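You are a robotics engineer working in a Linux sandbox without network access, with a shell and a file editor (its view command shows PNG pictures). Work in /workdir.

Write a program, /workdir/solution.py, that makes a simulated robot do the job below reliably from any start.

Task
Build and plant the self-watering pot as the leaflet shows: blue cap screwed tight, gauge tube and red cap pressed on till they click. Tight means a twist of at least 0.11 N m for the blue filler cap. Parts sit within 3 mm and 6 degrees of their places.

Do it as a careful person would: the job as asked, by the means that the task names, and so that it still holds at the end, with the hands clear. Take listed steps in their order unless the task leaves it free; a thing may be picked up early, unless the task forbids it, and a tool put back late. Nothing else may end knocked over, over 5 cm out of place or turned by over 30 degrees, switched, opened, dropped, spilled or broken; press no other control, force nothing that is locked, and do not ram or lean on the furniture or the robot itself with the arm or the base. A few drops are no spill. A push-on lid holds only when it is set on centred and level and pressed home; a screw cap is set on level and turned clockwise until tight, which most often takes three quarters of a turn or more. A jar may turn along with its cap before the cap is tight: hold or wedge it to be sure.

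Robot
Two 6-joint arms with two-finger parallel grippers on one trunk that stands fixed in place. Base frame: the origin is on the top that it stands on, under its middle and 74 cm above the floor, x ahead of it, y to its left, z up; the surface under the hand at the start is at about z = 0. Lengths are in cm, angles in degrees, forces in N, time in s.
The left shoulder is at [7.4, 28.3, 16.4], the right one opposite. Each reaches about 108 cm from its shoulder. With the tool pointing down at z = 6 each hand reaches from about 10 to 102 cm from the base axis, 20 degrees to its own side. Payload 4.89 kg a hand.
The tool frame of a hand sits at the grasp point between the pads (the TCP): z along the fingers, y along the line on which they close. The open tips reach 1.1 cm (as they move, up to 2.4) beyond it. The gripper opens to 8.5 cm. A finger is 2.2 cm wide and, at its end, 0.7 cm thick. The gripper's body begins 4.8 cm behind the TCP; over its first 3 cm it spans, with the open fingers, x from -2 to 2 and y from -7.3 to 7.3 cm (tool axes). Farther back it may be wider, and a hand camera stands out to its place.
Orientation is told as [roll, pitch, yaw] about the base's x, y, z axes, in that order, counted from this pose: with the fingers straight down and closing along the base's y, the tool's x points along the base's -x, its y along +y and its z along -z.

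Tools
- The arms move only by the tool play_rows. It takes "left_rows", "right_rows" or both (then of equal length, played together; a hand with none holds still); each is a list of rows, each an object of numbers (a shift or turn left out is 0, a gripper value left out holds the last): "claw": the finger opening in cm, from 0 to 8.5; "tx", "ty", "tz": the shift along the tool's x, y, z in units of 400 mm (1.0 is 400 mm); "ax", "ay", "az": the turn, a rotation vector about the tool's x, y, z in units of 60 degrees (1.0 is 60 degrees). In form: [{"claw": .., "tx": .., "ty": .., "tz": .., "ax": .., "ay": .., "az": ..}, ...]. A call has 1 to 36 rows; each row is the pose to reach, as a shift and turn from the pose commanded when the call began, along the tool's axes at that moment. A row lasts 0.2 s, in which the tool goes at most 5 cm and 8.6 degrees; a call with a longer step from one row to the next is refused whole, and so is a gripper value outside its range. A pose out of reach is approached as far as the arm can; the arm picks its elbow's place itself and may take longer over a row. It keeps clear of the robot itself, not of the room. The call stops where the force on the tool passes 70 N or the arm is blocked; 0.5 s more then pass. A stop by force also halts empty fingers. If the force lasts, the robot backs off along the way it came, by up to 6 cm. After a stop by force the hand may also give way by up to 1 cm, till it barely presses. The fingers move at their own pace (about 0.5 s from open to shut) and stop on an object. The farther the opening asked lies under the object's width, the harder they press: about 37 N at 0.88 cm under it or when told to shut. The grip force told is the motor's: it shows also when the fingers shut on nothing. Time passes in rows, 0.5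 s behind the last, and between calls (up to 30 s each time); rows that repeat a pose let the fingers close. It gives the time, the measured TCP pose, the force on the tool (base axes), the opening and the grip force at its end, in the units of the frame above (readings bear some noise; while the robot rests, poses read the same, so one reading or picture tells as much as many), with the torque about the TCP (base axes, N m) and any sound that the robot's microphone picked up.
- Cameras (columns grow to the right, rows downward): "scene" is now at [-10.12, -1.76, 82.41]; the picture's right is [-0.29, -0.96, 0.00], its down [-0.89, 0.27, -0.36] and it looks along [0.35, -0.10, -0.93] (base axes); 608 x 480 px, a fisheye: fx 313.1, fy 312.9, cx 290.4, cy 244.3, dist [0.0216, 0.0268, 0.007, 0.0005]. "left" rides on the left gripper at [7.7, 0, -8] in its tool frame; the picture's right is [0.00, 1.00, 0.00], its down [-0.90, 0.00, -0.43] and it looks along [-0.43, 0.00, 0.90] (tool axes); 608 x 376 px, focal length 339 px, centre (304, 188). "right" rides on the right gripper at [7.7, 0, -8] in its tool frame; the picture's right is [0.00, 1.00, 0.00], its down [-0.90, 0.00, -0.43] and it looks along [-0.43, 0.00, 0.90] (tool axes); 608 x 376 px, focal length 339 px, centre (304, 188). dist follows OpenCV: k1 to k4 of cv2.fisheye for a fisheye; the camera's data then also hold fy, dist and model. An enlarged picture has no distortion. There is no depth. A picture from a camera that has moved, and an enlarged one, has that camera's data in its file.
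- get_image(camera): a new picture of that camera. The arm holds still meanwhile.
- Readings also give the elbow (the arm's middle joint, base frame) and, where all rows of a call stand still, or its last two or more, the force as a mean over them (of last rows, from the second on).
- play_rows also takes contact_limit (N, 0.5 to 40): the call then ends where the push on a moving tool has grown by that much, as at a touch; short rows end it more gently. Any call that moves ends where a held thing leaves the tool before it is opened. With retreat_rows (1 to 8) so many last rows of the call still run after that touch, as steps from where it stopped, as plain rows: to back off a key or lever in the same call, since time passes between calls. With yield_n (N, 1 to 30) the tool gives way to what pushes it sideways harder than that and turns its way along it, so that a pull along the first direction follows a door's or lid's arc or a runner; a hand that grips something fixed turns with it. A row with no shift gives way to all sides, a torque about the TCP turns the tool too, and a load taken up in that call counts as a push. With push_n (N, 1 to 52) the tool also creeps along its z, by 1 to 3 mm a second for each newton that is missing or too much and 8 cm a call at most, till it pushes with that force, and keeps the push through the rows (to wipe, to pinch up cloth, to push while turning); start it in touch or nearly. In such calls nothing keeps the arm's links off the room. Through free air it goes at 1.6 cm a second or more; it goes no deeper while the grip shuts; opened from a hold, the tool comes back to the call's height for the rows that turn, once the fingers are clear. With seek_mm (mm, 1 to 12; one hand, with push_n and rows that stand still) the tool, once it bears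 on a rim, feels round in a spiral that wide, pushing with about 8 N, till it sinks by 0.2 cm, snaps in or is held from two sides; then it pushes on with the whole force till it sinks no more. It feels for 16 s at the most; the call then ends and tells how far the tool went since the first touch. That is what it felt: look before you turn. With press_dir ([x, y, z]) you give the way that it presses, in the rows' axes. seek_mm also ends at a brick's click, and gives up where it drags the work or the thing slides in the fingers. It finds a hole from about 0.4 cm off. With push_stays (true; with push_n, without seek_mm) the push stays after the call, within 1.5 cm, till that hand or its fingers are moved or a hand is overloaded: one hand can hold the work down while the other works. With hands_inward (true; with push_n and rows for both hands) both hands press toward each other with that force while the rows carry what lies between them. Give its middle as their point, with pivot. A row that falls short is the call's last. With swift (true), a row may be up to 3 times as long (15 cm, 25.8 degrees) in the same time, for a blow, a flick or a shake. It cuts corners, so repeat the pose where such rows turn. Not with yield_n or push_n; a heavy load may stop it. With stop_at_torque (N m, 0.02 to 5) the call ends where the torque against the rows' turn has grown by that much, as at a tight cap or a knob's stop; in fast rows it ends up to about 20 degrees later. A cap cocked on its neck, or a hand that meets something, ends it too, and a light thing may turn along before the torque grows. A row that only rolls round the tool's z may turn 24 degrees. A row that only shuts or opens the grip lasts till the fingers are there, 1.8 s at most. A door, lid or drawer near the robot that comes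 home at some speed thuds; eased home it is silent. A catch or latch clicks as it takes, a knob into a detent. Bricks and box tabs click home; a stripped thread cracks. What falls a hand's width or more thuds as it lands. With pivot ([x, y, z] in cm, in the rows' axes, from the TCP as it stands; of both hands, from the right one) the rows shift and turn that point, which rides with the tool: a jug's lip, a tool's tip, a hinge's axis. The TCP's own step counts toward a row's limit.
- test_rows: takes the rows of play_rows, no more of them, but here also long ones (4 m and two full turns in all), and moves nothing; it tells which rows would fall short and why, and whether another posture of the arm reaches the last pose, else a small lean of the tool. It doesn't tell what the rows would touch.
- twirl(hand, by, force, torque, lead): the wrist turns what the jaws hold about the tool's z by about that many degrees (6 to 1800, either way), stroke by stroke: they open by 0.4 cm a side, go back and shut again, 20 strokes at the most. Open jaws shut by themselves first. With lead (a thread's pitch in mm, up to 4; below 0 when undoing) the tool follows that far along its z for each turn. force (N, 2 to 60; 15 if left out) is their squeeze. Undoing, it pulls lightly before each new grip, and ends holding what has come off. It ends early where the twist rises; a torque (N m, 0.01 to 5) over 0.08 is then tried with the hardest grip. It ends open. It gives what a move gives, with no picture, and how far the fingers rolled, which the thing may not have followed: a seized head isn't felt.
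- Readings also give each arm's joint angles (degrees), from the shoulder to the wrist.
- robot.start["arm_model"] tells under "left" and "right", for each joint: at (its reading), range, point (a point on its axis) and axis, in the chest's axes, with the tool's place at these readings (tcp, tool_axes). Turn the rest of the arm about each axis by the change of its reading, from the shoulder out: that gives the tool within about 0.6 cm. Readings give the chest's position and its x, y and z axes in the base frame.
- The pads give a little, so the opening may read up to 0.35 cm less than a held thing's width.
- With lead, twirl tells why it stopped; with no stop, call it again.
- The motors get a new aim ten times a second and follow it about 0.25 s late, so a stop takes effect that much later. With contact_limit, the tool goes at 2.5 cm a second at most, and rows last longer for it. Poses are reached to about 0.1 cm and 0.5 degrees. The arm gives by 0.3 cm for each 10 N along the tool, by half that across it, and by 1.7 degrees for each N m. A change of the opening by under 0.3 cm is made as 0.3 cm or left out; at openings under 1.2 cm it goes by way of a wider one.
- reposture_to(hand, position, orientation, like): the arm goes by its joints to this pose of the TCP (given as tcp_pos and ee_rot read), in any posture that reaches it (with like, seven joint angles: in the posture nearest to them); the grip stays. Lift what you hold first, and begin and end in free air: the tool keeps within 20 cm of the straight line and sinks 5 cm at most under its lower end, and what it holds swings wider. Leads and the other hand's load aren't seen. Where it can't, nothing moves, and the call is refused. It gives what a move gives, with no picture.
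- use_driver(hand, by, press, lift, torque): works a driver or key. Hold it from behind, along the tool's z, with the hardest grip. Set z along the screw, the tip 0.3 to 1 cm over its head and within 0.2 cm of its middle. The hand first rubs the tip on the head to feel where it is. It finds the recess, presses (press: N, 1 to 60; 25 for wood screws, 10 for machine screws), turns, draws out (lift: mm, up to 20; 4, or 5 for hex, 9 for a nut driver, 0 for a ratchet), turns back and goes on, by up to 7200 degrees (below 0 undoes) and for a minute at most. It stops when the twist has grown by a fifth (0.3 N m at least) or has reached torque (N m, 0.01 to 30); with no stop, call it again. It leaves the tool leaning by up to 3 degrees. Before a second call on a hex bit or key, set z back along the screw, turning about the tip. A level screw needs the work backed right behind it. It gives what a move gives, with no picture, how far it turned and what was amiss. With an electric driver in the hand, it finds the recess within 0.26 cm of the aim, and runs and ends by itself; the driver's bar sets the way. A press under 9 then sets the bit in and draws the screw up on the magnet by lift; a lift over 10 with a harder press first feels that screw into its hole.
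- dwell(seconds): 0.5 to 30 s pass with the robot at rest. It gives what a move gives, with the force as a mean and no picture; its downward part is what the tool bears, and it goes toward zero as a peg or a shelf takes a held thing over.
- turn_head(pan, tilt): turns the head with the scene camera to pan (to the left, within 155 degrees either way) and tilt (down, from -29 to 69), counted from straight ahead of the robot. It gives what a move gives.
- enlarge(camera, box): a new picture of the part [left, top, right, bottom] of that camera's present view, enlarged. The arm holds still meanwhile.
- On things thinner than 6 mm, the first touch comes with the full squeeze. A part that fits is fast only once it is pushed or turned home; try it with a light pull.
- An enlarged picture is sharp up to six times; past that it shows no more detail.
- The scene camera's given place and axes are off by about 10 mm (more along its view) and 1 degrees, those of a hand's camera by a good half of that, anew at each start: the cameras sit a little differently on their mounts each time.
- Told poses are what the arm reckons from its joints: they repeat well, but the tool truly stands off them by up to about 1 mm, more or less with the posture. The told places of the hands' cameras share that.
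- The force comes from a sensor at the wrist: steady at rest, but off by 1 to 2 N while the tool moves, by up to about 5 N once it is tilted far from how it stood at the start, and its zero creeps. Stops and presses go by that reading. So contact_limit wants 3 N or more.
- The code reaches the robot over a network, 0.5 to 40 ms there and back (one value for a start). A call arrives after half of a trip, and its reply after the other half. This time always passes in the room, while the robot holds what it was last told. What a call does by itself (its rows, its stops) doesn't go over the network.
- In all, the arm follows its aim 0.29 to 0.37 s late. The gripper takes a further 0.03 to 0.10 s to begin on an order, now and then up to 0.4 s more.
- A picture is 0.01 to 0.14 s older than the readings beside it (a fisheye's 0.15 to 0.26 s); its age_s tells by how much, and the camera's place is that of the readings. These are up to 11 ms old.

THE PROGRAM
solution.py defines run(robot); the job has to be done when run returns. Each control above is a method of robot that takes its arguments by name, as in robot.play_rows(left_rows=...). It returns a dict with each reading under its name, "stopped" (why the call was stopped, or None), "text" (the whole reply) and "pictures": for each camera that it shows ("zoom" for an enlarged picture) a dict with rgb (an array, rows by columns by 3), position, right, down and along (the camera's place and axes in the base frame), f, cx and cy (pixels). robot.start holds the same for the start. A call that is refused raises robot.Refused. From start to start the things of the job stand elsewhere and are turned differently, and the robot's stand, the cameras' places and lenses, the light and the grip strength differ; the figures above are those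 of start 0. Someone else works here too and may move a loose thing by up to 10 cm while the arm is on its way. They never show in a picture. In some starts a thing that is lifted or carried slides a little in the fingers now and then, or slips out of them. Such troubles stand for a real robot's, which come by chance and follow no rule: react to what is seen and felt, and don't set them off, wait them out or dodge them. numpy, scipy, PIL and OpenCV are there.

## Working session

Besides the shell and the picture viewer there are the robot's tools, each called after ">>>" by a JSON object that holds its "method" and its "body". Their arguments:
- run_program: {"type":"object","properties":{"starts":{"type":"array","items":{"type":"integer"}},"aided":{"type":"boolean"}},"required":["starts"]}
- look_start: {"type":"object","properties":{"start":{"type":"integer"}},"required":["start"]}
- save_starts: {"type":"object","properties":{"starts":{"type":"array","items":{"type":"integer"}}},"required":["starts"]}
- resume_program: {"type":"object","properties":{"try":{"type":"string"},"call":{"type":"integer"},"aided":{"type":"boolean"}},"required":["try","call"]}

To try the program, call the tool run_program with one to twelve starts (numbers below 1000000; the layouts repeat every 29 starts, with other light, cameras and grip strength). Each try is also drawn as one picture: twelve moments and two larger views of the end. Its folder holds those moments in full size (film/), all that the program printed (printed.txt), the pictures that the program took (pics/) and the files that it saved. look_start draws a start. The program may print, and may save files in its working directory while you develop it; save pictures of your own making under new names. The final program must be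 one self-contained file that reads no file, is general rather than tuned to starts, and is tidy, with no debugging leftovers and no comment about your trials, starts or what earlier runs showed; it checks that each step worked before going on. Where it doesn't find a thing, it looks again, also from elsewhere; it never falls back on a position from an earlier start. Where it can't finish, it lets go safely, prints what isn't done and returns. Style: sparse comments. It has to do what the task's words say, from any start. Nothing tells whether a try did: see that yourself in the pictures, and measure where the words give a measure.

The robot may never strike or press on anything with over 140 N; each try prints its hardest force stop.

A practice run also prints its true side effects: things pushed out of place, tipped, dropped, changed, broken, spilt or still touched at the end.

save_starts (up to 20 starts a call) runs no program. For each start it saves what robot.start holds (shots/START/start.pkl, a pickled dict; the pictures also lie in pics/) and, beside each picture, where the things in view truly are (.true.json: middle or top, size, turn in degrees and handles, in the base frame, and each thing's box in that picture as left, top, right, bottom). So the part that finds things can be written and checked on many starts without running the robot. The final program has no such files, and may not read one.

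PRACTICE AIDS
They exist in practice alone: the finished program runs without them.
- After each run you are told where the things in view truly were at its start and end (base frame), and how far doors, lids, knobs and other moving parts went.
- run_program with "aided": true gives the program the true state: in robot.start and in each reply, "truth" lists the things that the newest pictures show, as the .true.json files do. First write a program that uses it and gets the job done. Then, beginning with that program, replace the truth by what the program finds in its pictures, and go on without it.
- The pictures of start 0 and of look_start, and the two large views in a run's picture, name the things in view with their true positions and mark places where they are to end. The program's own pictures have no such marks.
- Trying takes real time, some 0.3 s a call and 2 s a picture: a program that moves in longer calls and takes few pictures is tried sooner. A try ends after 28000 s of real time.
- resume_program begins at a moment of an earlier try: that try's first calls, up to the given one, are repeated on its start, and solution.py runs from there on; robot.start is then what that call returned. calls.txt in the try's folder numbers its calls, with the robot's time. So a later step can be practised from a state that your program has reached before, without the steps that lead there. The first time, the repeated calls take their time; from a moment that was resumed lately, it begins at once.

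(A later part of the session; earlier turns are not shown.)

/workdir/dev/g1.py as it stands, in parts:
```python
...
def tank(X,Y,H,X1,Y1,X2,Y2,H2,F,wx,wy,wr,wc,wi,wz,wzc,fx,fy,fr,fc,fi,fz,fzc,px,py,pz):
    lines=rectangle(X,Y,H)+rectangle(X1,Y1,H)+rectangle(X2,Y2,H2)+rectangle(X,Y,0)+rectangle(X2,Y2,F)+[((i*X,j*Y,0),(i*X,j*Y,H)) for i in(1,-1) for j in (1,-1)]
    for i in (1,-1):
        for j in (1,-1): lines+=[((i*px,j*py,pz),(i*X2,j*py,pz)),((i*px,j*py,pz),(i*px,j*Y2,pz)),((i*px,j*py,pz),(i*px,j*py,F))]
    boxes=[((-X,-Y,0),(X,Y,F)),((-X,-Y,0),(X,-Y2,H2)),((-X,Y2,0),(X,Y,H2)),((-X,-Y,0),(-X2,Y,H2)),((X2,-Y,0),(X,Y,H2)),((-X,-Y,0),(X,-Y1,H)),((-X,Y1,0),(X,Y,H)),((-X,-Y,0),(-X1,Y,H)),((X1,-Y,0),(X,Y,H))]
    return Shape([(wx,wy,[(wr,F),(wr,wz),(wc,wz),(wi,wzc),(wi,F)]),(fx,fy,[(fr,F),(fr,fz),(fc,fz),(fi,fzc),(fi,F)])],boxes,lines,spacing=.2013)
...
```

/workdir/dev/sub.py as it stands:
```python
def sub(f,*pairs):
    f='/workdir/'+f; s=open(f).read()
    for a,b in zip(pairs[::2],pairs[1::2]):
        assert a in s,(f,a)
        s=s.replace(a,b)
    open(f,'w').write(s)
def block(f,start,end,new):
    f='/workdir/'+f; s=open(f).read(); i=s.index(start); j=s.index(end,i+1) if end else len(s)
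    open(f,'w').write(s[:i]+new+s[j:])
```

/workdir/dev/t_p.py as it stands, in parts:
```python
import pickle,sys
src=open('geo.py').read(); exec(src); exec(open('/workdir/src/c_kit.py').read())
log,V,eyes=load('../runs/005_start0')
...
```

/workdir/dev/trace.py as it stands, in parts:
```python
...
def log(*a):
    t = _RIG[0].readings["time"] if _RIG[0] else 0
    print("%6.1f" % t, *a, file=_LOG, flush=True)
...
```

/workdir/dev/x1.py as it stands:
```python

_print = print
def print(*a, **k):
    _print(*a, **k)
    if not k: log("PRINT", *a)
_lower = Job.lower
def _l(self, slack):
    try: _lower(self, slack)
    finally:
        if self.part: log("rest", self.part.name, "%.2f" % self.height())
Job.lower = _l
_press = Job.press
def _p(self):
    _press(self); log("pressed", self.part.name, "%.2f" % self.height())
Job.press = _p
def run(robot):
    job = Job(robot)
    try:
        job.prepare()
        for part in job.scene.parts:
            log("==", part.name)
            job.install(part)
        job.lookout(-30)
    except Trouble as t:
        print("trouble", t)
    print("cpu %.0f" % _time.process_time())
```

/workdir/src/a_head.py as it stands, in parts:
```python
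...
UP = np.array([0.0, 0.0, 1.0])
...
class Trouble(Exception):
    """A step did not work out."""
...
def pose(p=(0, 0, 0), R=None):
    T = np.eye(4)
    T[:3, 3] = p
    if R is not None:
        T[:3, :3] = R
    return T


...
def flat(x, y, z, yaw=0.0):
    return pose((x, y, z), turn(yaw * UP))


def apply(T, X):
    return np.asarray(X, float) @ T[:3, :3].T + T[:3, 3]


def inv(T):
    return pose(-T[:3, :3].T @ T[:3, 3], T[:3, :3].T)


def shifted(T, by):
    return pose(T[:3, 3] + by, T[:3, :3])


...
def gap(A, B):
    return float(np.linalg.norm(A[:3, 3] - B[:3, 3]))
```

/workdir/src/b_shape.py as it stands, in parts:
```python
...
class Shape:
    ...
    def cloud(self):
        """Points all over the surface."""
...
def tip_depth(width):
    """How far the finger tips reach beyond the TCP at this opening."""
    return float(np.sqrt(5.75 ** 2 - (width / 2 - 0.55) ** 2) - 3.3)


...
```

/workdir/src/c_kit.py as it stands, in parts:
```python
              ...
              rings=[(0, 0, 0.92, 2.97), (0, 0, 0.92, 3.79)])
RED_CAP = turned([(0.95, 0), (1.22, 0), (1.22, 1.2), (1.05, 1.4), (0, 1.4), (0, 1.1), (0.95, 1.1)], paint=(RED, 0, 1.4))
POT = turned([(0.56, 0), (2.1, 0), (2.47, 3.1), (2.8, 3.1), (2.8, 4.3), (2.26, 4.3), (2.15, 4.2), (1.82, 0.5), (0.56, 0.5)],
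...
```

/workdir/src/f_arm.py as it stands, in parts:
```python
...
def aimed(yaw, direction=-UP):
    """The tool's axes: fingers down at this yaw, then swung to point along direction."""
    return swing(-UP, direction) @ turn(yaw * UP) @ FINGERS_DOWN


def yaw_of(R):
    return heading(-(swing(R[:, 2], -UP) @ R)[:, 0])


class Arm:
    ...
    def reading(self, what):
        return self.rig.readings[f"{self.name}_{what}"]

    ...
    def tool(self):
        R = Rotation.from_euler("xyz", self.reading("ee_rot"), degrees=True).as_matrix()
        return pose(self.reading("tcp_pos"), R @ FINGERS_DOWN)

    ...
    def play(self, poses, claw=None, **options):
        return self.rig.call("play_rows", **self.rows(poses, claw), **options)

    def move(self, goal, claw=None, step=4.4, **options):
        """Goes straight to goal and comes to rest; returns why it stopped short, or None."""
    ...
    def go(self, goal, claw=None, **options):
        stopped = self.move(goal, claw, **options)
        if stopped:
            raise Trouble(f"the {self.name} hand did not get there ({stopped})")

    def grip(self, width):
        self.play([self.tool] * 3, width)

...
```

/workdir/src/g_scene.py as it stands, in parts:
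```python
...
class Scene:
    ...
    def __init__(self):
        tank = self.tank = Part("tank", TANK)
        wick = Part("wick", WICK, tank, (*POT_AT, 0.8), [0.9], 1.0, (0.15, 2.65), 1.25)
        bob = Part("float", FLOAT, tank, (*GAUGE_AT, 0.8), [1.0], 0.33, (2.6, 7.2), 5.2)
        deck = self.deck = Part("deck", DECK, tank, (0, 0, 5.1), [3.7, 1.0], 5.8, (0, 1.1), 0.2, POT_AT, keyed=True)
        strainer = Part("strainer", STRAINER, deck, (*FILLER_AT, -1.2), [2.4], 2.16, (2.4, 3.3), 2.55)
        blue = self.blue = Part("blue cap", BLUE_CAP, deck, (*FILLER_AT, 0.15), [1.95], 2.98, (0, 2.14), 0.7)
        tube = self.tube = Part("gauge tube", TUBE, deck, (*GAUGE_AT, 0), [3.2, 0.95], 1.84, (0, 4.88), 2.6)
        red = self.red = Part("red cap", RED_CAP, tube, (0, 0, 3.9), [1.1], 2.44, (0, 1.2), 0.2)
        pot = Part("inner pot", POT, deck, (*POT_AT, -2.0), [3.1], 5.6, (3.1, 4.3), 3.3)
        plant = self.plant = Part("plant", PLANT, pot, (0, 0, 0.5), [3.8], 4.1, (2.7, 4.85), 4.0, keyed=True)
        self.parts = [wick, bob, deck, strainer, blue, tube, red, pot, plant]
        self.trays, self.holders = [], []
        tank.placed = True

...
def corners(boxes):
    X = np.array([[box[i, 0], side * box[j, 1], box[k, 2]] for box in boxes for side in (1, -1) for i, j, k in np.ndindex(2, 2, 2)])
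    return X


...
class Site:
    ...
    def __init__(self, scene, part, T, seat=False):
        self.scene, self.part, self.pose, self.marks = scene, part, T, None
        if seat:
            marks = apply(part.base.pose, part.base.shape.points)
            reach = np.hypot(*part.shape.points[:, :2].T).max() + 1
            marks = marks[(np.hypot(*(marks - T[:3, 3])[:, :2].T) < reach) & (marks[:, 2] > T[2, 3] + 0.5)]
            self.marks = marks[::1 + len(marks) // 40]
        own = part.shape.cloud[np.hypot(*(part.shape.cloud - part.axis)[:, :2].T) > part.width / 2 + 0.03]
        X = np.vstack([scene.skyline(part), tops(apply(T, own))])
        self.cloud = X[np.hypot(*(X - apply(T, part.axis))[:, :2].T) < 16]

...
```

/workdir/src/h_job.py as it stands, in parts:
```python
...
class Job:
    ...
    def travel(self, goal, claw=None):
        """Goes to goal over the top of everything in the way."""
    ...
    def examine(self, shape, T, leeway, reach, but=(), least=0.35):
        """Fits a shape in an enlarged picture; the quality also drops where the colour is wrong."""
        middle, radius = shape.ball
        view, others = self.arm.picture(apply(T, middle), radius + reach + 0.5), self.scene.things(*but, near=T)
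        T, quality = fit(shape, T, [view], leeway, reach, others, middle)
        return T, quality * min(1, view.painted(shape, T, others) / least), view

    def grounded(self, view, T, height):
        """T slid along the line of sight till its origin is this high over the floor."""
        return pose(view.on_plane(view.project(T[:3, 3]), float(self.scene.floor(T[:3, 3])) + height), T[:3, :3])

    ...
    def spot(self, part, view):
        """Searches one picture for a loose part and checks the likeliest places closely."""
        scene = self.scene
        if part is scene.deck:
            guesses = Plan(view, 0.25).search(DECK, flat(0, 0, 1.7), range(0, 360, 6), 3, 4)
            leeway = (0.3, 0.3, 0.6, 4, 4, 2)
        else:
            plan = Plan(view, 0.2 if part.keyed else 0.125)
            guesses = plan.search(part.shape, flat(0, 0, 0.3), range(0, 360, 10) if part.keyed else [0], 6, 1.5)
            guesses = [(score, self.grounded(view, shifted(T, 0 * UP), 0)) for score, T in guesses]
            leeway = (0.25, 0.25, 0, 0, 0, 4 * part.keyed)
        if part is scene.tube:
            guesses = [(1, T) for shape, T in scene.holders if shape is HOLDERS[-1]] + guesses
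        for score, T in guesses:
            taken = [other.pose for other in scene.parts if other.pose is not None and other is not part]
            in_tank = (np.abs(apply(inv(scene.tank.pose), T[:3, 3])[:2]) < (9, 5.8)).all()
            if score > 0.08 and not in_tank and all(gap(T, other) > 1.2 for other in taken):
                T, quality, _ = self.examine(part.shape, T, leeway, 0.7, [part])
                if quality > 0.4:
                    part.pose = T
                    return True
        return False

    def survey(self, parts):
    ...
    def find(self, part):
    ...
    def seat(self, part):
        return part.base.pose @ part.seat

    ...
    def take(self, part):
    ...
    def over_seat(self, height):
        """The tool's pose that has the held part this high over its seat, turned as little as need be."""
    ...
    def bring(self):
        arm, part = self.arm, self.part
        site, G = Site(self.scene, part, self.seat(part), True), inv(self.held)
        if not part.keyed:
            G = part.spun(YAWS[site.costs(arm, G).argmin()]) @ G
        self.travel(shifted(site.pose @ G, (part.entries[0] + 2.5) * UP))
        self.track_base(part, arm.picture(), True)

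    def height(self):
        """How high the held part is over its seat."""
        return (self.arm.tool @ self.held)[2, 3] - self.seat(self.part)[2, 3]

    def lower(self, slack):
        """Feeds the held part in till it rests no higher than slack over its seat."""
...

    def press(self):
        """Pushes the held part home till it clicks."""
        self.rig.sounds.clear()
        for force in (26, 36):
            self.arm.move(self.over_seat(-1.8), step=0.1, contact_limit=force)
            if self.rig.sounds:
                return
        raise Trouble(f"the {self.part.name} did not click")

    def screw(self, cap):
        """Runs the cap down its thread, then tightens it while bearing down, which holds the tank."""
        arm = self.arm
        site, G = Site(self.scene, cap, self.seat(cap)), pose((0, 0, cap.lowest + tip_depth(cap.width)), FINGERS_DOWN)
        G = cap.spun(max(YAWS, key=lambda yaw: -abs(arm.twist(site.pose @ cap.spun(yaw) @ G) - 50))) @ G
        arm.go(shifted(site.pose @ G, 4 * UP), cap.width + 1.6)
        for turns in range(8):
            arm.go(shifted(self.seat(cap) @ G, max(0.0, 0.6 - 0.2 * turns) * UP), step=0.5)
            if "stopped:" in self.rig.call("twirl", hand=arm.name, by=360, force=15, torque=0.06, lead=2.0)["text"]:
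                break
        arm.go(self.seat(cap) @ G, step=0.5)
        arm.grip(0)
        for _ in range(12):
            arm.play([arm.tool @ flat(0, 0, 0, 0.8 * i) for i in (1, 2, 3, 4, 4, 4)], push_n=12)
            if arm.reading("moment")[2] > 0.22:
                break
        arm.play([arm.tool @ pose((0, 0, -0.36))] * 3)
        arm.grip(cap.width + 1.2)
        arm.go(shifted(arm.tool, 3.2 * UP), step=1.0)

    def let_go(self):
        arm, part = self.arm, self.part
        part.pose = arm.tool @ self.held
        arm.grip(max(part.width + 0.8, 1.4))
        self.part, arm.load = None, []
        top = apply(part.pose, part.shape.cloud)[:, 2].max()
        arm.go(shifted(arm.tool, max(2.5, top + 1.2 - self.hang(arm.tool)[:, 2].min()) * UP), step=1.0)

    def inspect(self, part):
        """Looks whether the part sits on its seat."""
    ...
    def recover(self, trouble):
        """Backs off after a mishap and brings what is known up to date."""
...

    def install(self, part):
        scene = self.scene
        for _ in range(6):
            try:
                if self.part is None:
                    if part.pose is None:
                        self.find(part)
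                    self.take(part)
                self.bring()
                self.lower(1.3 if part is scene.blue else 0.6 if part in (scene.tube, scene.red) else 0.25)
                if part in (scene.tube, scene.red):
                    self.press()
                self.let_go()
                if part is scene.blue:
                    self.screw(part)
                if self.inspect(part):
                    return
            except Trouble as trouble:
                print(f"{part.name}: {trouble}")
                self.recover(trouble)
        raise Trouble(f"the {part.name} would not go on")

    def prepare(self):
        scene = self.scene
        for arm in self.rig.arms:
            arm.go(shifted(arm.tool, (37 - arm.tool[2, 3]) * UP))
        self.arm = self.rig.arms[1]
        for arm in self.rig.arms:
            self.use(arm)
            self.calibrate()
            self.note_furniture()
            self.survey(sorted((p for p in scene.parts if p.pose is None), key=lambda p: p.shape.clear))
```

View /tmp/m.jpg

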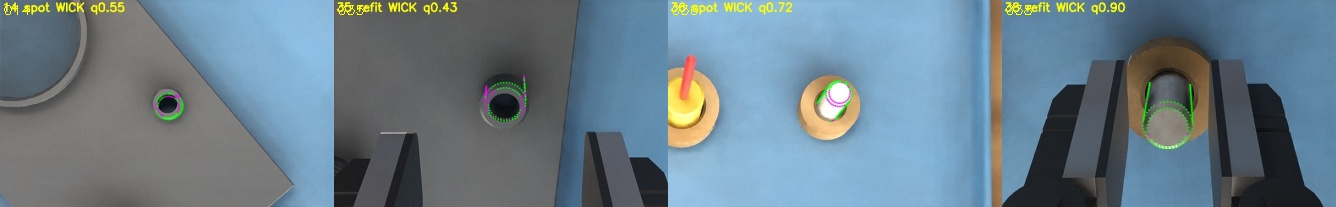

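```bash
cd /workdir && cat > /tmp/e.py <<'EOF'
exec(open('/workdir/dev/sub.py').read())
sub('src/c_kit.py', "(0, 1.4), (0, 1.1), (0.95, 1.1)]", "(0, 1.4), (0, 0.8), (0.95, 0.8)]")
sub('src/g_scene.py', "tube, (0, 0, 3.9), [1.1]", "tube, (0, 0, 4.2), [0.8]",
    "(marks[:, 2] > T[2, 3] + 0.5)]", "(marks[:, 2] > T[2, 3] + 0.25)]",
    """    X = np.array([[box[i, 0], side * box[j, 1], box[k, 2]] for box in boxes for side in (1, -1) for i, j, k in np.ndindex(2, 2, 2)])
    return X
""", """    return np.array([[box[i, 0], side * box[j, 1], box[k, 2]]
                     for box in boxes for side in (1, -1) for i, j, k in np.ndindex(2, 2, 2)])
""")
sub('src/h_job.py', "self.grounded(view, shifted(T, 0 * UP), 0)", "self.grounded(view, T, 0)",
"""        for score, T in guesses:
            taken = [other.pose for other in scene.parts if other.pose is not None and other is not part]
            in_tank = (np.abs(apply(inv(scene.tank.pose), T[:3, 3])[:2]) < (9, 5.8)).all()
            if score > 0.08 and not in_tank and all(gap(T, other) > 1.2 for other in taken):
                T, quality, _ = self.examine(part.shape, T, leeway, 0.7, [part])
                if quality > 0.4:
                    part.pose = T
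                    return True
        return False
""", """        best, found = 0.4, None
        for score, T in guesses:
            taken = [other.pose for other in scene.parts if other.pose is not None and other is not part]
            covers = [other.pose for other in (scene.tank, scene.deck) if other.pose is not None and other is not part]
            covered = any((np.abs(apply(inv(cover), T[:3, 3])[:2]) < (7.8, 4.5)).all() for cover in covers)
            if best < 0.65 and score > 0.08 and not covered and all(gap(T, other) > 1.2 for other in taken):
                T, quality, _ = self.examine(part.shape, T, leeway, 0.7, [part])
                if quality > best:
                    best, found = quality, T
        part.pose = found
        return found is not None
""",
"key=lambda p: p.shape.clear))", "key=lambda p: -p.width))")
block('src/h_job.py', "    def press(self):", "    def screw(", '''    def press(self):
        """Pushes the held part home; tells whether it clicked."""
        self.rig.sounds.clear()
        self.arm.move(self.over_seat(-1.0), step=0.1, contact_limit=24)
        return bool(self.rig.sounds)

    def tap_home(self, part):
        """Pushes a part home with the shut finger tips; tells whether it clicked."""
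        arm, top = self.arm, part.shape.cloud[:, 2].max()
        T = pose(apply(self.seat(part), (top + tip_depth(1.1)) * UP), aimed(yaw_of(arm.tool[:3, :3])))
        self.travel(shifted(T, 1.2 * UP), 0)
        self.rig.sounds.clear()
        for force in (26, 38):
            if not self.rig.sounds:
                arm.move(shifted(T, -1.4 * UP), step=0.1, contact_limit=force)
        arm.go(shifted(T, 3 * UP), step=1.0)
        return bool(self.rig.sounds)

''')
block('src/h_job.py', "    def install(self, part):", "    def prepare(", '''    def install(self, part):
        scene = self.scene
        clicks, fast = part in (scene.tube, scene.red), False
        for _ in range(6):
            try:
                if not fast:
                    if self.part is None:
                        if part.pose is None:
                            self.find(part)
                        self.take(part)
                    self.bring()
                    self.lower(1.3 if part is scene.blue else 0.6 if clicks else 0.25)
                    fast = clicks and self.press()
                    self.let_go()
                    if clicks and not fast:
                        fast = self.tap_home(part)
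                    if part is scene.blue:
                        fast = self.screw(part)
                if self.inspect(part):
                    return
            except Trouble as trouble:
                print(f"{part.name}: {trouble}")
                self.recover(trouble)
        raise Trouble(f"the {part.name} would not go on")

''')
sub('src/h_job.py', """        arm.grip(0)
        for _ in range(12):
            arm.play([arm.tool @ flat(0, 0, 0, 0.8 * i) for i in (1, 2, 3, 4, 4, 4)], push_n=12)
            if arm.reading("moment")[2] > 0.22:
                break
""", """        idle = arm.reading("moment")[2]
        arm.grip(0)
        for _ in range(12):
            arm.play([arm.tool @ flat(0, 0, 0, 0.8 * i) for i in (1, 2, 3, 4, 4, 4)], push_n=12)
            tight = arm.reading("moment")[2] - idle > 0.2
            if tight:
                break
""", """        arm.go(shifted(arm.tool, 3.2 * UP), step=1.0)
""", """        arm.go(shifted(arm.tool, 3.2 * UP), step=1.0)
        return tight
""")
sub('dev/x1.py', """    _press(self); log("pressed", self.part.name, "%.2f" % self.height())""", """    o = _press(self); log("pressed", self.part.name, "%.2f" % self.height()); return o""")
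EOF
python3 /tmp/e.py && dev/build.sh dev/trace.py dev/x1.py
```

```text
1308 solution.py
```

>>> {"method": "run_program", "body": {"starts": [0,1,8,3]}}

```text
start 0: the program ran to its end; ended at 348 s after 239 calls; force stops 0; side effects: none; picture: runs/015_start0/film.png
truly, at the start (base frame, cm): pot tank middle [39.6, 7.2, 2.8], turned 155.0 degrees; yellow float middle [28.0, 32.0, 4.2], turned -90.0 degrees; grey deck middle [39.5, 25.2, 2.1], turned -97.0 degrees; green strainer middle [25.6, -31.2, 2.1], turned 73.0 degrees; black inner pot middle [40.5, -21.9, 2.6], turned -92.0 degrees; baby alocasia middle [39.5, -31.8, 4.5], turned -92.0 degrees; blue filler cap middle [24.3, -9.6, 1.2], turned -23.0 degrees; clear gauge tube middle [28.0, 25.5, 2.9], turned -90.0 degrees; red gauge cap middle [34.3, -21.1, 1.1], turned -79.0 degrees; self-watering pot leaflet middle [61.3, -2.1, 13.3], turned -88.0 degrees; teal planter tray middle [34.3, -26.7, 0.8], turned -92.0 degrees; blue planter tray middle [35.0, 32.0, 0.8], turned -90.0 degrees
truly, at the end (base frame, cm): pot tank middle [39.6, 7.2, 2.8], turned 155.0 degrees; clay wick middle [43.2, 5.6, 2.2], turned -160.0 degrees; yellow float middle [36.7, 5.5, 4.6], turned -151.0 degrees; grey deck middle [39.7, 7.2, 5.5], turned 155.0 degrees; green strainer middle [33.6, -33.7, 1.4], turned 72.0 degrees; black inner pot middle [40.5, -21.9, 2.6], turned -92.0 degrees; baby alocasia middle [39.5, -31.8, 4.5], turned -92.0 degrees; blue filler cap middle [24.3, -9.6, 1.2], turned -23.0 degrees; clear gauge tube middle [28.0, 25.5, 2.9], turned -90.0 degrees; red gauge cap middle [34.3, -21.1, 1.1], turned -79.0 degrees; teal planter tray middle [34.3, -26.7, 0.8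], turned -92.0 degrees; tube plug middle [54.3, -57.0, 0.7], turned 90.0 degrees; drip tube middle [26.5, -57.0, 0.2]; drip tube middle [26.5, -58.9, 0.2]; blue planter tray middle [35.0, 32.0, 0.8], turned -90.0 degrees; drip tube middle [26.5, -60.8, 0.2]
strainer: the strainer is not where it was
strainer: the strainer was not found
strainer: the strainer was not found
strainer: the strainer was not found
strainer: the strainer was not found
strainer: the strainer was not found
trouble the strainer would not go on
cpu 28

start 1: the program ran to its end; ended at 695 s after 536 calls; force stops 0; side effects: none; picture: runs/015_start1/film.png
truly, at the start (base frame, cm): pot tank middle [29.4, -0.5, 2.8], turned -120.0 degrees; yellow float middle [23.0, 32.0, 4.2], turned -90.0 degrees; grey deck middle [34.9, 24.9, 2.1], turned 40.0 degrees; green strainer middle [28.5, -39.4, 1.7], turned -143.0 degrees; black inner pot middle [36.0, -21.0, 2.6], turned -90.0 degrees; baby alocasia middle [35.3, -31.0, 4.5], turned -90.0 degrees; clear gauge tube middle [23.0, 25.5, 2.9], turned -90.0 degrees; red gauge cap middle [29.9, -22.9, 1.1], turned 128.0 degrees; self-watering pot leaflet middle [55.5, 3.0, 13.3], turned -90.0 degrees; tube plug middle [49.3, -57.0, 0.7], turned 90.0 degrees; tube plug middle [49.3, -58.9, 0.7], turned 90.0 degrees; teal planter tray middle [30.0, -26.0, 0.8], turned -90.0 degrees; tube plug middle [49.3, -60.8, 0.7], turned 90.0 degrees; tube plug middle [49.3, -62.7, 0.7], turned 90.0 degrees; blue planter tray middle [30.0, 32.0, 0.8], turned -90.0 degrees
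truly, at the end (base frame, cm): pot tank middle [29.4, -0.5, 2.8], turned -120.0 degrees; clay wick middle [31.4, 3.0, 2.2], turned -135.0 degrees; grey deck middle [29.4, -0.5, 5.5], turned -121.0 degrees; black inner pot middle [31.5, 3.0, 5.3], turned -46.0 degrees; baby alocasia middle [35.3, -31.0, 4.5], turned -90.0 degrees; blue filler cap middle [25.0, -4.0, 6.4], turned 43.0 degrees; clear gauge tube middle [30.8, -3.7, 7.6], turned -123.0 degrees; red gauge cap middle [30.8, -3.7, 10.0], turned 104.0 degrees; tube plug middle [49.3, -57.0, 0.7], turned 90.0 degrees; teal planter tray middle [30.0, -26.0, 0.8], turned -90.0 degrees; self-watering pot leaflet middle [55.5, 3.0, 13.3], turned -90.0 degrees; drip tube middle [21.5, -57.0, 0.2]; blue planter tray middle [30.0, 32.0, 0.8], turned -90.0 degrees; tube plug middle [49.3, -66.5, 0.7], turned 90.0 degrees; drip tube middle [21.5, -58.9, 0.2]; drip tube middle [21.5, -60.8, 0.2]
gauge tube: the gauge tube is caught 0.7 cm over its seat
inner pot: the inner pot was not found
inner pot: the inner pot was not found
inner pot: the inner pot was not found
inner pot: the inner pot was not found
inner pot: the inner pot was not found
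trouble the inner pot would not go on
cpu 54

start 8: the program ran to its end; ended at 586 s after 327 calls; force stops 0; side effects: none; picture: runs/015_start8/film.png
truly, at the start (base frame, cm): pot tank middle [37.0, 8.0, 2.8], turned 95.0 degrees; grey deck middle [49.5, 34.1, 2.3], turned 12.0 degrees; green strainer middle [32.9, -30.9, 2.1], turned -96.0 degrees; black inner pot middle [41.0, -21.0, 2.6], turned -90.0 degrees; baby alocasia middle [40.3, -31.0, 4.5], turned -90.0 degrees; blue filler cap middle [27.6, -45.8, 1.2], turned 114.0 degrees; clear gauge tube middle [28.0, 25.5, 2.9], turned -90.0 degrees; red gauge cap middle [24.3, -36.5, 1.1], turned -70.0 degrees; self-watering pot leaflet middle [60.5, 3.0, 13.3], turned -90.0 degrees; teal planter tray middle [35.0, -26.0, 0.8], turned -90.0 degrees; blue planter tray middle [35.0, 32.0, 0.8], turned -90.0 degrees
truly, at the end (base frame, cm): pot tank middle [37.0, 8.0, 2.8], turned 95.0 degrees; clay wick middle [37.3, 4.0, 2.2], turned -175.0 degrees; yellow float middle [34.1, 9.7, 4.6], turned -165.0 degrees; grey deck middle [36.9, 8.1, 5.5], turned 95.0 degrees; black inner pot middle [37.3, 4.1, 5.3], turned -40.0 degrees; baby alocasia middle [36.9, 4.0, 7.7], turned 94.0 degrees; blue filler cap middle [38.5, 13.4, 6.4], turned 167.0 degrees; clear gauge tube middle [34.0, 9.8, 7.6], turned -115.0 degrees; red gauge cap middle [34.0, 9.8, 10.0], turned 110.0 degrees; teal planter tray middle [35.0, -26.0, 0.8], turned -90.0 degrees; blue planter tray middle [35.0, 32.0, 0.8], turned -90.0 degrees; blue towel middle [26.9, 57.0, 2.0], its own corners [[25.0, 57.3, 0.1], [18.5, 52.8, 1.2], [35.0, 51.6, 1.5], [41.3, 53.4, 0.1]], 21% lying open
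cpu 31

start 3: the program ran to its end; ended at 492 s after 288 calls; force stops 1, the hardest at 70 N; side effects: planter gauge is still touched; picture: runs/015_start3/film.png
truly, at the start (base frame, cm): pot tank middle [36.6, 1.8, 2.8], turned -97.0 degrees; grey deck middle [32.3, 32.9, 1.8], turned -101.0 degrees; green strainer middle [22.0, -10.2, 1.7], turned 119.0 degrees; black inner pot middle [35.0, -21.8, 2.6], turned -91.0 degrees; baby alocasia middle [34.1, -31.8, 4.5], turned -91.0 degrees; blue filler cap middle [26.5, -36.0, 1.6], turned 35.0 degrees; red gauge cap middle [26.9, -9.5, 0.7], turned -31.0 degrees; self-watering pot leaflet middle [55.5, 3.0, 13.3], turned -90.0 degrees; blue planter tray middle [30.0, 32.0, 0.8], turned -90.0 degrees; teal planter tray middle [28.9, -26.6, 0.8], turned -91.0 degrees
truly, at the end (base frame, cm): pot tank middle [36.6, 1.8, 2.8], turned -97.0 degrees; clay wick middle [37.2, 5.8, 2.2], turned -123.0 degrees; yellow float middle [39.1, -0.5, 4.6], turned -130.0 degrees; grey deck middle [36.7, 1.9, 5.5], turned -97.0 degrees; black inner pot middle [35.0, -21.8, 2.6], turned -91.0 degrees; baby alocasia middle [34.1, -31.8, 4.5], turned -91.0 degrees; blue filler cap middle [34.1, -3.0, 6.4], turned 15.0 degrees; clear gauge tube middle [36.7, 1.8, 11.6], turned -169.0 degrees; red gauge cap middle [26.9, -9.5, 0.7], turned -31.0 degrees; self-watering pot leaflet middle [55.5, 3.0, 13.3], turned -90.0 degrees; teal planter tray middle [28.8, -26.6, 0.8], turned -91.0 degrees; blue planter tray middle [30.0, 32.0, 0.8], turned -90.0 degrees; tube plug middle [49.3, -57.0, 0.7], turned 90.0 degrees; tube plug middle [49.3, -58.9, 0.7], turned 90.0 degrees; tube plug middle [49.3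, -60.8, 0.7], turned 90.0 degrees; tube plug middle [49.3, -62.7, 0.7], turned 90.0 degrees
strainer: the strainer is caught 2.2 cm over its seat
gauge tube: the gauge tube is caught 0.8 cm over its seat
gauge tube: the gauge tube is caught 0.7 cm over its seat
gauge tube: the gauge tube is caught 0.8 cm over its seat
gauge tube: the tank is not where it was
gauge tube: the tank is not where it was
solution.py:818: RuntimeWarning: Mean of empty slice.
  return 0.3 / (seen.mean() + 0.08) - 0.3
  ret = ret.dtype.type(ret / rcount)
gauge tube: the left hand did not get there (stopped in row 3 (left hand): the force on the tool passed its limit at 70 N (the readings are from after the stop); the commanded pose is now the measured one)
trouble the gauge tube would not go on
cpu 32
```

```bash
cd /workdir && grep -n "== strainer" -A14 runs/015_start0/log.txt | cut -c1-330; echo; grep -n "== gauge" -A100 runs/015_start1/log.txt | grep -v "check_hold\|RED_CAP" | cut -c1-200 | head -70
```

```text
102: 183.1 == strainer
103- 183.1 grasp strainer right lean 8 yaw -15 twist -6 room 1.00 G [ 0.22 -0.06  5.11] 0.4s
104- 196.7 #78 refit STRAINER q0.02 p0.13 n199 at [ 25.68 -31.18   0.4 ] d [0.13 0.03 0.  ] r [0. 0. 0.]
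105- 196.7 PRINT strainer: the strainer is not where it was
106- 208.5 #79 spot STRAINER q0.25 p0.27 n170 at [ 35.1  -34.26   0.4 ] d [-0.17  0.    0.  ] r [0. 0. 0.]
107- 226.7 PRINT strainer: the strainer was not found
108- 253.2 #80 spot STRAINER q0.22 p0.28 n170 at [ 35.04 -34.28   0.4 ] d [-0.04  0.11  0.  ] r [0. 0. 0.]
109- 256.4 PRINT strainer: the strainer was not found
110- 267.9 #81 spot STRAINER q0.22 p0.27 n169 at [ 35.1  -34.37   0.4 ] d [-0.13  0.01  0.  ] r [0. 0. 0.]
111- 286.1 PRINT strainer: the strainer was not found
112- 312.6 #82 spot STRAINER q0.21 p0.30 n169 at [ 35.04 -34.31   0.4 ] d [-0.15  0.08  0.  ] r [0. 0. 0.]
113- 315.8 PRINT strainer: the strainer was not found
114- 327.3 #83 spot STRAINER q0.20 p0.28 n169 at [ 35.15 -34.4    0.4 ] d [-0.07 -0.01  0.  ] r [0. 0. 0.]
115- 345.5 PRINT strainer: the strainer was not found
116- 348.0 PRINT trouble the strainer would not go on

148: 377.8 == gauge tube
149- 377.8 grasp gauge tube left lean 8 yaw -15 twist -4 room 1.00 G [ 0.27 -0.07  5.17] 0.6s
150- 387.6 #101 refit TUBE q0.65 p1.00 n426 at [22.91 25.44  0.4 ] d [0.01 0.04 0.  ] r [0. 0. 0.]
151- 393.3   l play_rows {'contact_limit': 5} tcp [23.16 25.32  5.6 ] F [-0.9 -0.7  1.1] M [ 0.11 -0.18 -0.01] w 4.2 
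152- 393.3 #102 refit TUBE q0.72 p1.00 n411 at [22.86 25.43  0.4 ] d [-0.05 -0.02  0.  ] r [0. 0. 0.]
153- 395.9   grip 0.64 -> 1.76 31.3 F [-0.4 -0.5  1. ]
155- 403.1 #104 track_base DECK q0.64 p0.61 n379 at [29.23 -0.54  5.1 ] d [-0.06  0.03  0.  ] r [ 0.   0.  -1.3]
157- 403.1 #106 track_base DECK q0.58 p0.67 n120 at [29.27 -0.52  5.1 ] d [0.04 0.01 0.  ] r [ 0.  0. -0.]
159- 404.5 #108 track_base DECK q0.56 p0.69 n137 at [29.26 -0.52  5.1 ] d [-0.01  0.01  0.  ] r [ 0.  0. -0.]
160- 410.7   l play_rows {'contact_limit': 4} tcp [30.7  -3.91 11.67] F [-0.7 -0.5  1.2] M [ 0.03 -0.14 -0.03] w 1.76 
162- 410.7 #110 track_base DECK q0.50 p0.71 n144 at [29.24 -0.53  5.1 ] d [-0.02 -0.01  0.  ] r [0. 0. 0.]
164- 412.0 #112 track_base DECK q0.50 p0.70 n137 at [29.24 -0.52  5.1 ] d [0.   0.01 0.  ] r [ 0.  0. -0.]
166- 413.4 #114 track_base DECK q0.51 p0.73 n143 at [29.22 -0.5   5.1 ] d [-0.02  0.02  0.  ] r [0. 0. 0.]
167- 417.1   l play_rows {'contact_limit': 4} tcp [30.68 -3.96 10.95] F [-0.7 -0.4  1.7] M [ 0.06 -0.15 -0.02] w 1.76 stopped in row 9 (left hand): the force on the tool changed by as much as was aske
168- 417.1 rest gauge tube 0.73
169- 417.1 PRINT gauge tube: the gauge tube is caught 0.7 cm over its seat
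170- 422.1 #115 track_base DECK q0.69 p0.65 n499 at [29.24 -0.59  5.1 ] d [ 0.02 -0.09  0.  ] r [0.  0.  0.3]
172- 422.1 #117 track_base DECK q0.70 p0.72 n223 at [29.23 -0.57  5.1 ] d [-0.    0.02  0.  ] r [ 0.  0. -0.]
174- 423.6 #119 track_base DECK q0.67 p0.72 n210 at [29.2  -0.57  5.1 ] d [-0.03 -0.    0.  ] r [0. 0. 0.]
176- 424.9 #121 track_base DECK q0.69 p0.72 n213 at [29.24 -0.56  5.1 ] d [0.03 0.01 0.  ] r [0. 0. 0.]
177- 430.9   l play_rows {'contact_limit': 4} tcp [30.77 -3.87 11.66] F [-0.7 -0.8  1.6] M [ 0.09 -0.14 -0.02] w 1.76 
179- 430.9 #123 track_base DECK q0.62 p0.70 n203 at [29.21 -0.55  5.1 ] d [-0.02  0.01  0.  ] r [ 0.  0. -0.]
181- 432.3 #125 track_base DECK q0.62 p0.70 n201 at [29.21 -0.57  5.1 ] d [-0.   -0.02  0.  ] r [0. 0. 0.]
182- 436.8   l play_rows {'contact_limit': 4} tcp [30.82 -3.91 10.43] F [-0.9 -0.4  1.3] M [ 0.04 -0.19 -0.01] w 1.76 stopped in row 14 (left hand): the force on the tool changed by as much as was ask
183- 436.8 rest gauge tube 0.20
184- 440.1   l play_rows {'contact_limit': 24} tcp [30.82 -3.89 10.31] F [-2.  -0.4  1.9] M [ 0.05 -0.4  -0.02] w 1.76 stopped in row 14 (left hand): the force on the tool changed by as much as was as
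185- 440.1 pressed gauge tube 0.07
186- 441.4   grip 2.64 -> 2.69 0.1 F [-1.9 -0.3  1.1]
187- 443.9 #126 track_base DECK q0.59 p0.68 n226 at [29.23 -0.6   5.1 ] d [ 0.02 -0.03  0.  ] r [ 0.  0. -0.]
188- 443.9 #127 inspect TUBE q0.66 p1.00 n434 at [30.63 -3.75  5.16] d [0.05 0.01 0.06] r [-0.1 -0.   0. ]
189- 443.9 == red cap
190- 443.9 grasp red cap right lean 0 yaw 15 twist 2 room 0.60 G [0.   0.   2.61] 1.2s
192- 460.1   r play_rows {'contact_limit': 5} tcp [ 29.92 -22.85   3.03] F [-0.5  0.5  0.5] M [-0.06 -0.05  0.01] w 3.99 
194- 462.8   grip 1.24 -> 2.44 31.1 F [-0.7  0.2  0.9]
196- 470.0 #131 track_base DECK q0.65 p0.54 n525 at [29.33 -0.52  5.1 ] d [0.1  0.08 0.  ] r [ 0.   0.  -0.1]
198- 470.0 #133 track_base TUBE q0.65 p1.00 n350 at [30.73 -3.7   5.1 ] d [ 0.01 -0.02  0.  ] r [ 0.  0. -0.]
200- 471.5 #135 track_base TUBE q0.74 p1.00 n234 at [30.71 -3.72  5.1 ] d [-0.02 -0.02  0.  ] r [ 0.  0. -0.]
202- 472.8 #137 track_base TUBE q0.75 p1.00 n235 at [30.73 -3.73  5.1 ] d [ 0.02 -0.01 -0.  ] r [0. 0. 0.]
203- 477.3   r play_rows {'contact_limit': 4} tcp [30.76 -3.8  11.91] F [-0.3  1.1  1.5] M [-0.14  0.02 -0.01] w 2.44 stopped in row 13 (right hand): the force on the tool changed by as much as was as
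204- 477.3 rest red cap 0.13
205- 481.3   r play_rows {'contact_limit': 24} tcp [30.78 -3.74 11.65] F [-3.5 -2.  22.8] M [-0.14  0.08  0.01] w 2.44  heard: snap
206- 484.7   r play_rows {'contact_limit': 24} tcp [30.8  -3.69 10.89] F [-2.  -2.6 26.6] M [-0.3  -0.02  0.02] w 2.35 
207- 484.7 pressed red cap -0.89
208- 486.6   grip 3.24 -> 3.28 0.1 F [-0.3  0.3  1.2]
209- 490.2 #138 track_base TUBE q0.36 p1.00 n248 at [30.76 -3.65  5.1 ] d [0.03 0.08 0.  ] r [ 0.  0. -0.]
211- 490.2 == inner pot
212- 490.2 grasp inner pot right lean 0 yaw 15 twist 1 room 1.00 G [0.   0.   5.29] 0.8s
213- 496.4 #140 refit POT q0.75 p0.25 n346 at [ 35.99 -20.96   0.4 ] d [-0.01  0.04  0.  ] r [0. 0. 0.]
214- 501.5   r play_rows {'contact_limit': 5} tcp [ 35.92 -20.94   5.73] F [0.3 0.1 0.7] M [-0.02  0.08 -0.02] w 8.0 
215- 501.5 #141 refit POT q0.72 p0.22 n343 at [ 35.98 -20.95   0.4 ] d [-0.01  0.    0.  ] r [0. 0. 0.]
216- 504.2   grip 4.40 -> 5.56 30.7 F [-0.5  1.   1.9]
218- 512.8 #143 track_base DECK q0.70 p0.54 n232 at [29.42 -0.53  5.1 ] d [ 0.05 -0.04  0.  ] r [0.  0.  1.3]
220- 512.8 #145 track_base DECK q0.71 p0.58 n210 at [29.39 -0.52  5.1 ] d [-0.02  0.01  0.  ] r [ 0.  0. -0.]
222- 514.4 #147 track_base DECK q0.62 p0.57 n186 at [29.37 -0.54  5.1 ] d [-0.02 -0.02  0.  ] r [0. 0. 0.]
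223- 523.0   r play_rows {'contact_limit': 4} tcp [31.51  3.01  8.4 ] F [-0.4  0.4  0.5] M [-0.04  0.   -0.01] w 5.56 stopped in row 34 (right hand): the force on the tool changed by as much as was as
224- 523.0 rest inner pot -0.03
225- 524.4   grip 6.40 -> 6.45 0.1 F [-0.2  0.4  0. ]
226- 526.6 #148 track_base DECK q0.55 p0.59 n105 at [29.43 -0.57  5.1 ] d [ 0.05 -0.03  0.  ] r [ 0.  0. -0.]
227- 526.6 #149 inspect POT q0.34 p0.60 n90 at [31.62  2.92  2.79] d [-0.01  0.   -0.4 ] r [-0.5 -1.5  0. ]
228- 531.8 #150 spot POT q0.14 p0.59 n353 at [ 50.19 -49.38   0.  ] d [ 0.13 -0.    0.  ] r [0. 0. 0.]
229- 535.0 #151 spot POT q0.22 p0.44 n353 at [ 48.43 -14.24   0.  ] d [ 0.17 -0.37  0.  ] r [0. 0. 0.]
230- 535.0 #152 spot POT q0.15 p0.64 n353 at [ 50.18 -24.22   0.  ] d [ 0.17 -0.03  0.  ] r [0. 0. 0.]
231- 535.0 #153 spot POT q0.13 p0.66 n354 at [49.97 14.45  0.  ] d [0.08 0.01 0.  ] r [0. 0. 0.]
232- 539.0 #154 spot POT q0.14 p0.67 n353 at [ 58.2  -59.35   0.  ] d [ 0.26 -0.1   0.  ] r [0. 0. 0.]
233- 539.0 #155 spot POT q0.12 p0.51 n358 at [ 54.1 -22.6   0. ] d [0.06 0.03 0.  ] r [0. 0. 0.]
234- 539.0 #156 spot POT q0.09 p0.60 n354 at [ 56.58 -58.38   0.  ] d [0.03 0.11 0.  ] r [0. 0. 0.]
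235- 539.0 #157 spot POT q0.15 p0.70 n353 at [ 58.15 -20.68   0.  ] d [-0.04  0.07  0.  ] r [0. 0. 0.]
236- 539.0 #158 spot POT q0.10 p0.66 n354 at [ 54.65 -57.99   0.  ] d [-0.02 -0.25  0.  ] r [0. 0. 0.]
237- 542.6 #159 spot POT q0.26 p0.50 n353 at [ 48.03 -14.3    0.  ] d [-0.36 -0.39  0.  ] r [0. 0. 0.]
238- 542.6 #160 spot POT q0.14 p0.68 n353 at [44.21  4.36  0.  ] d [0.1  0.02 0.  ] r [0. 0. 0.]
```

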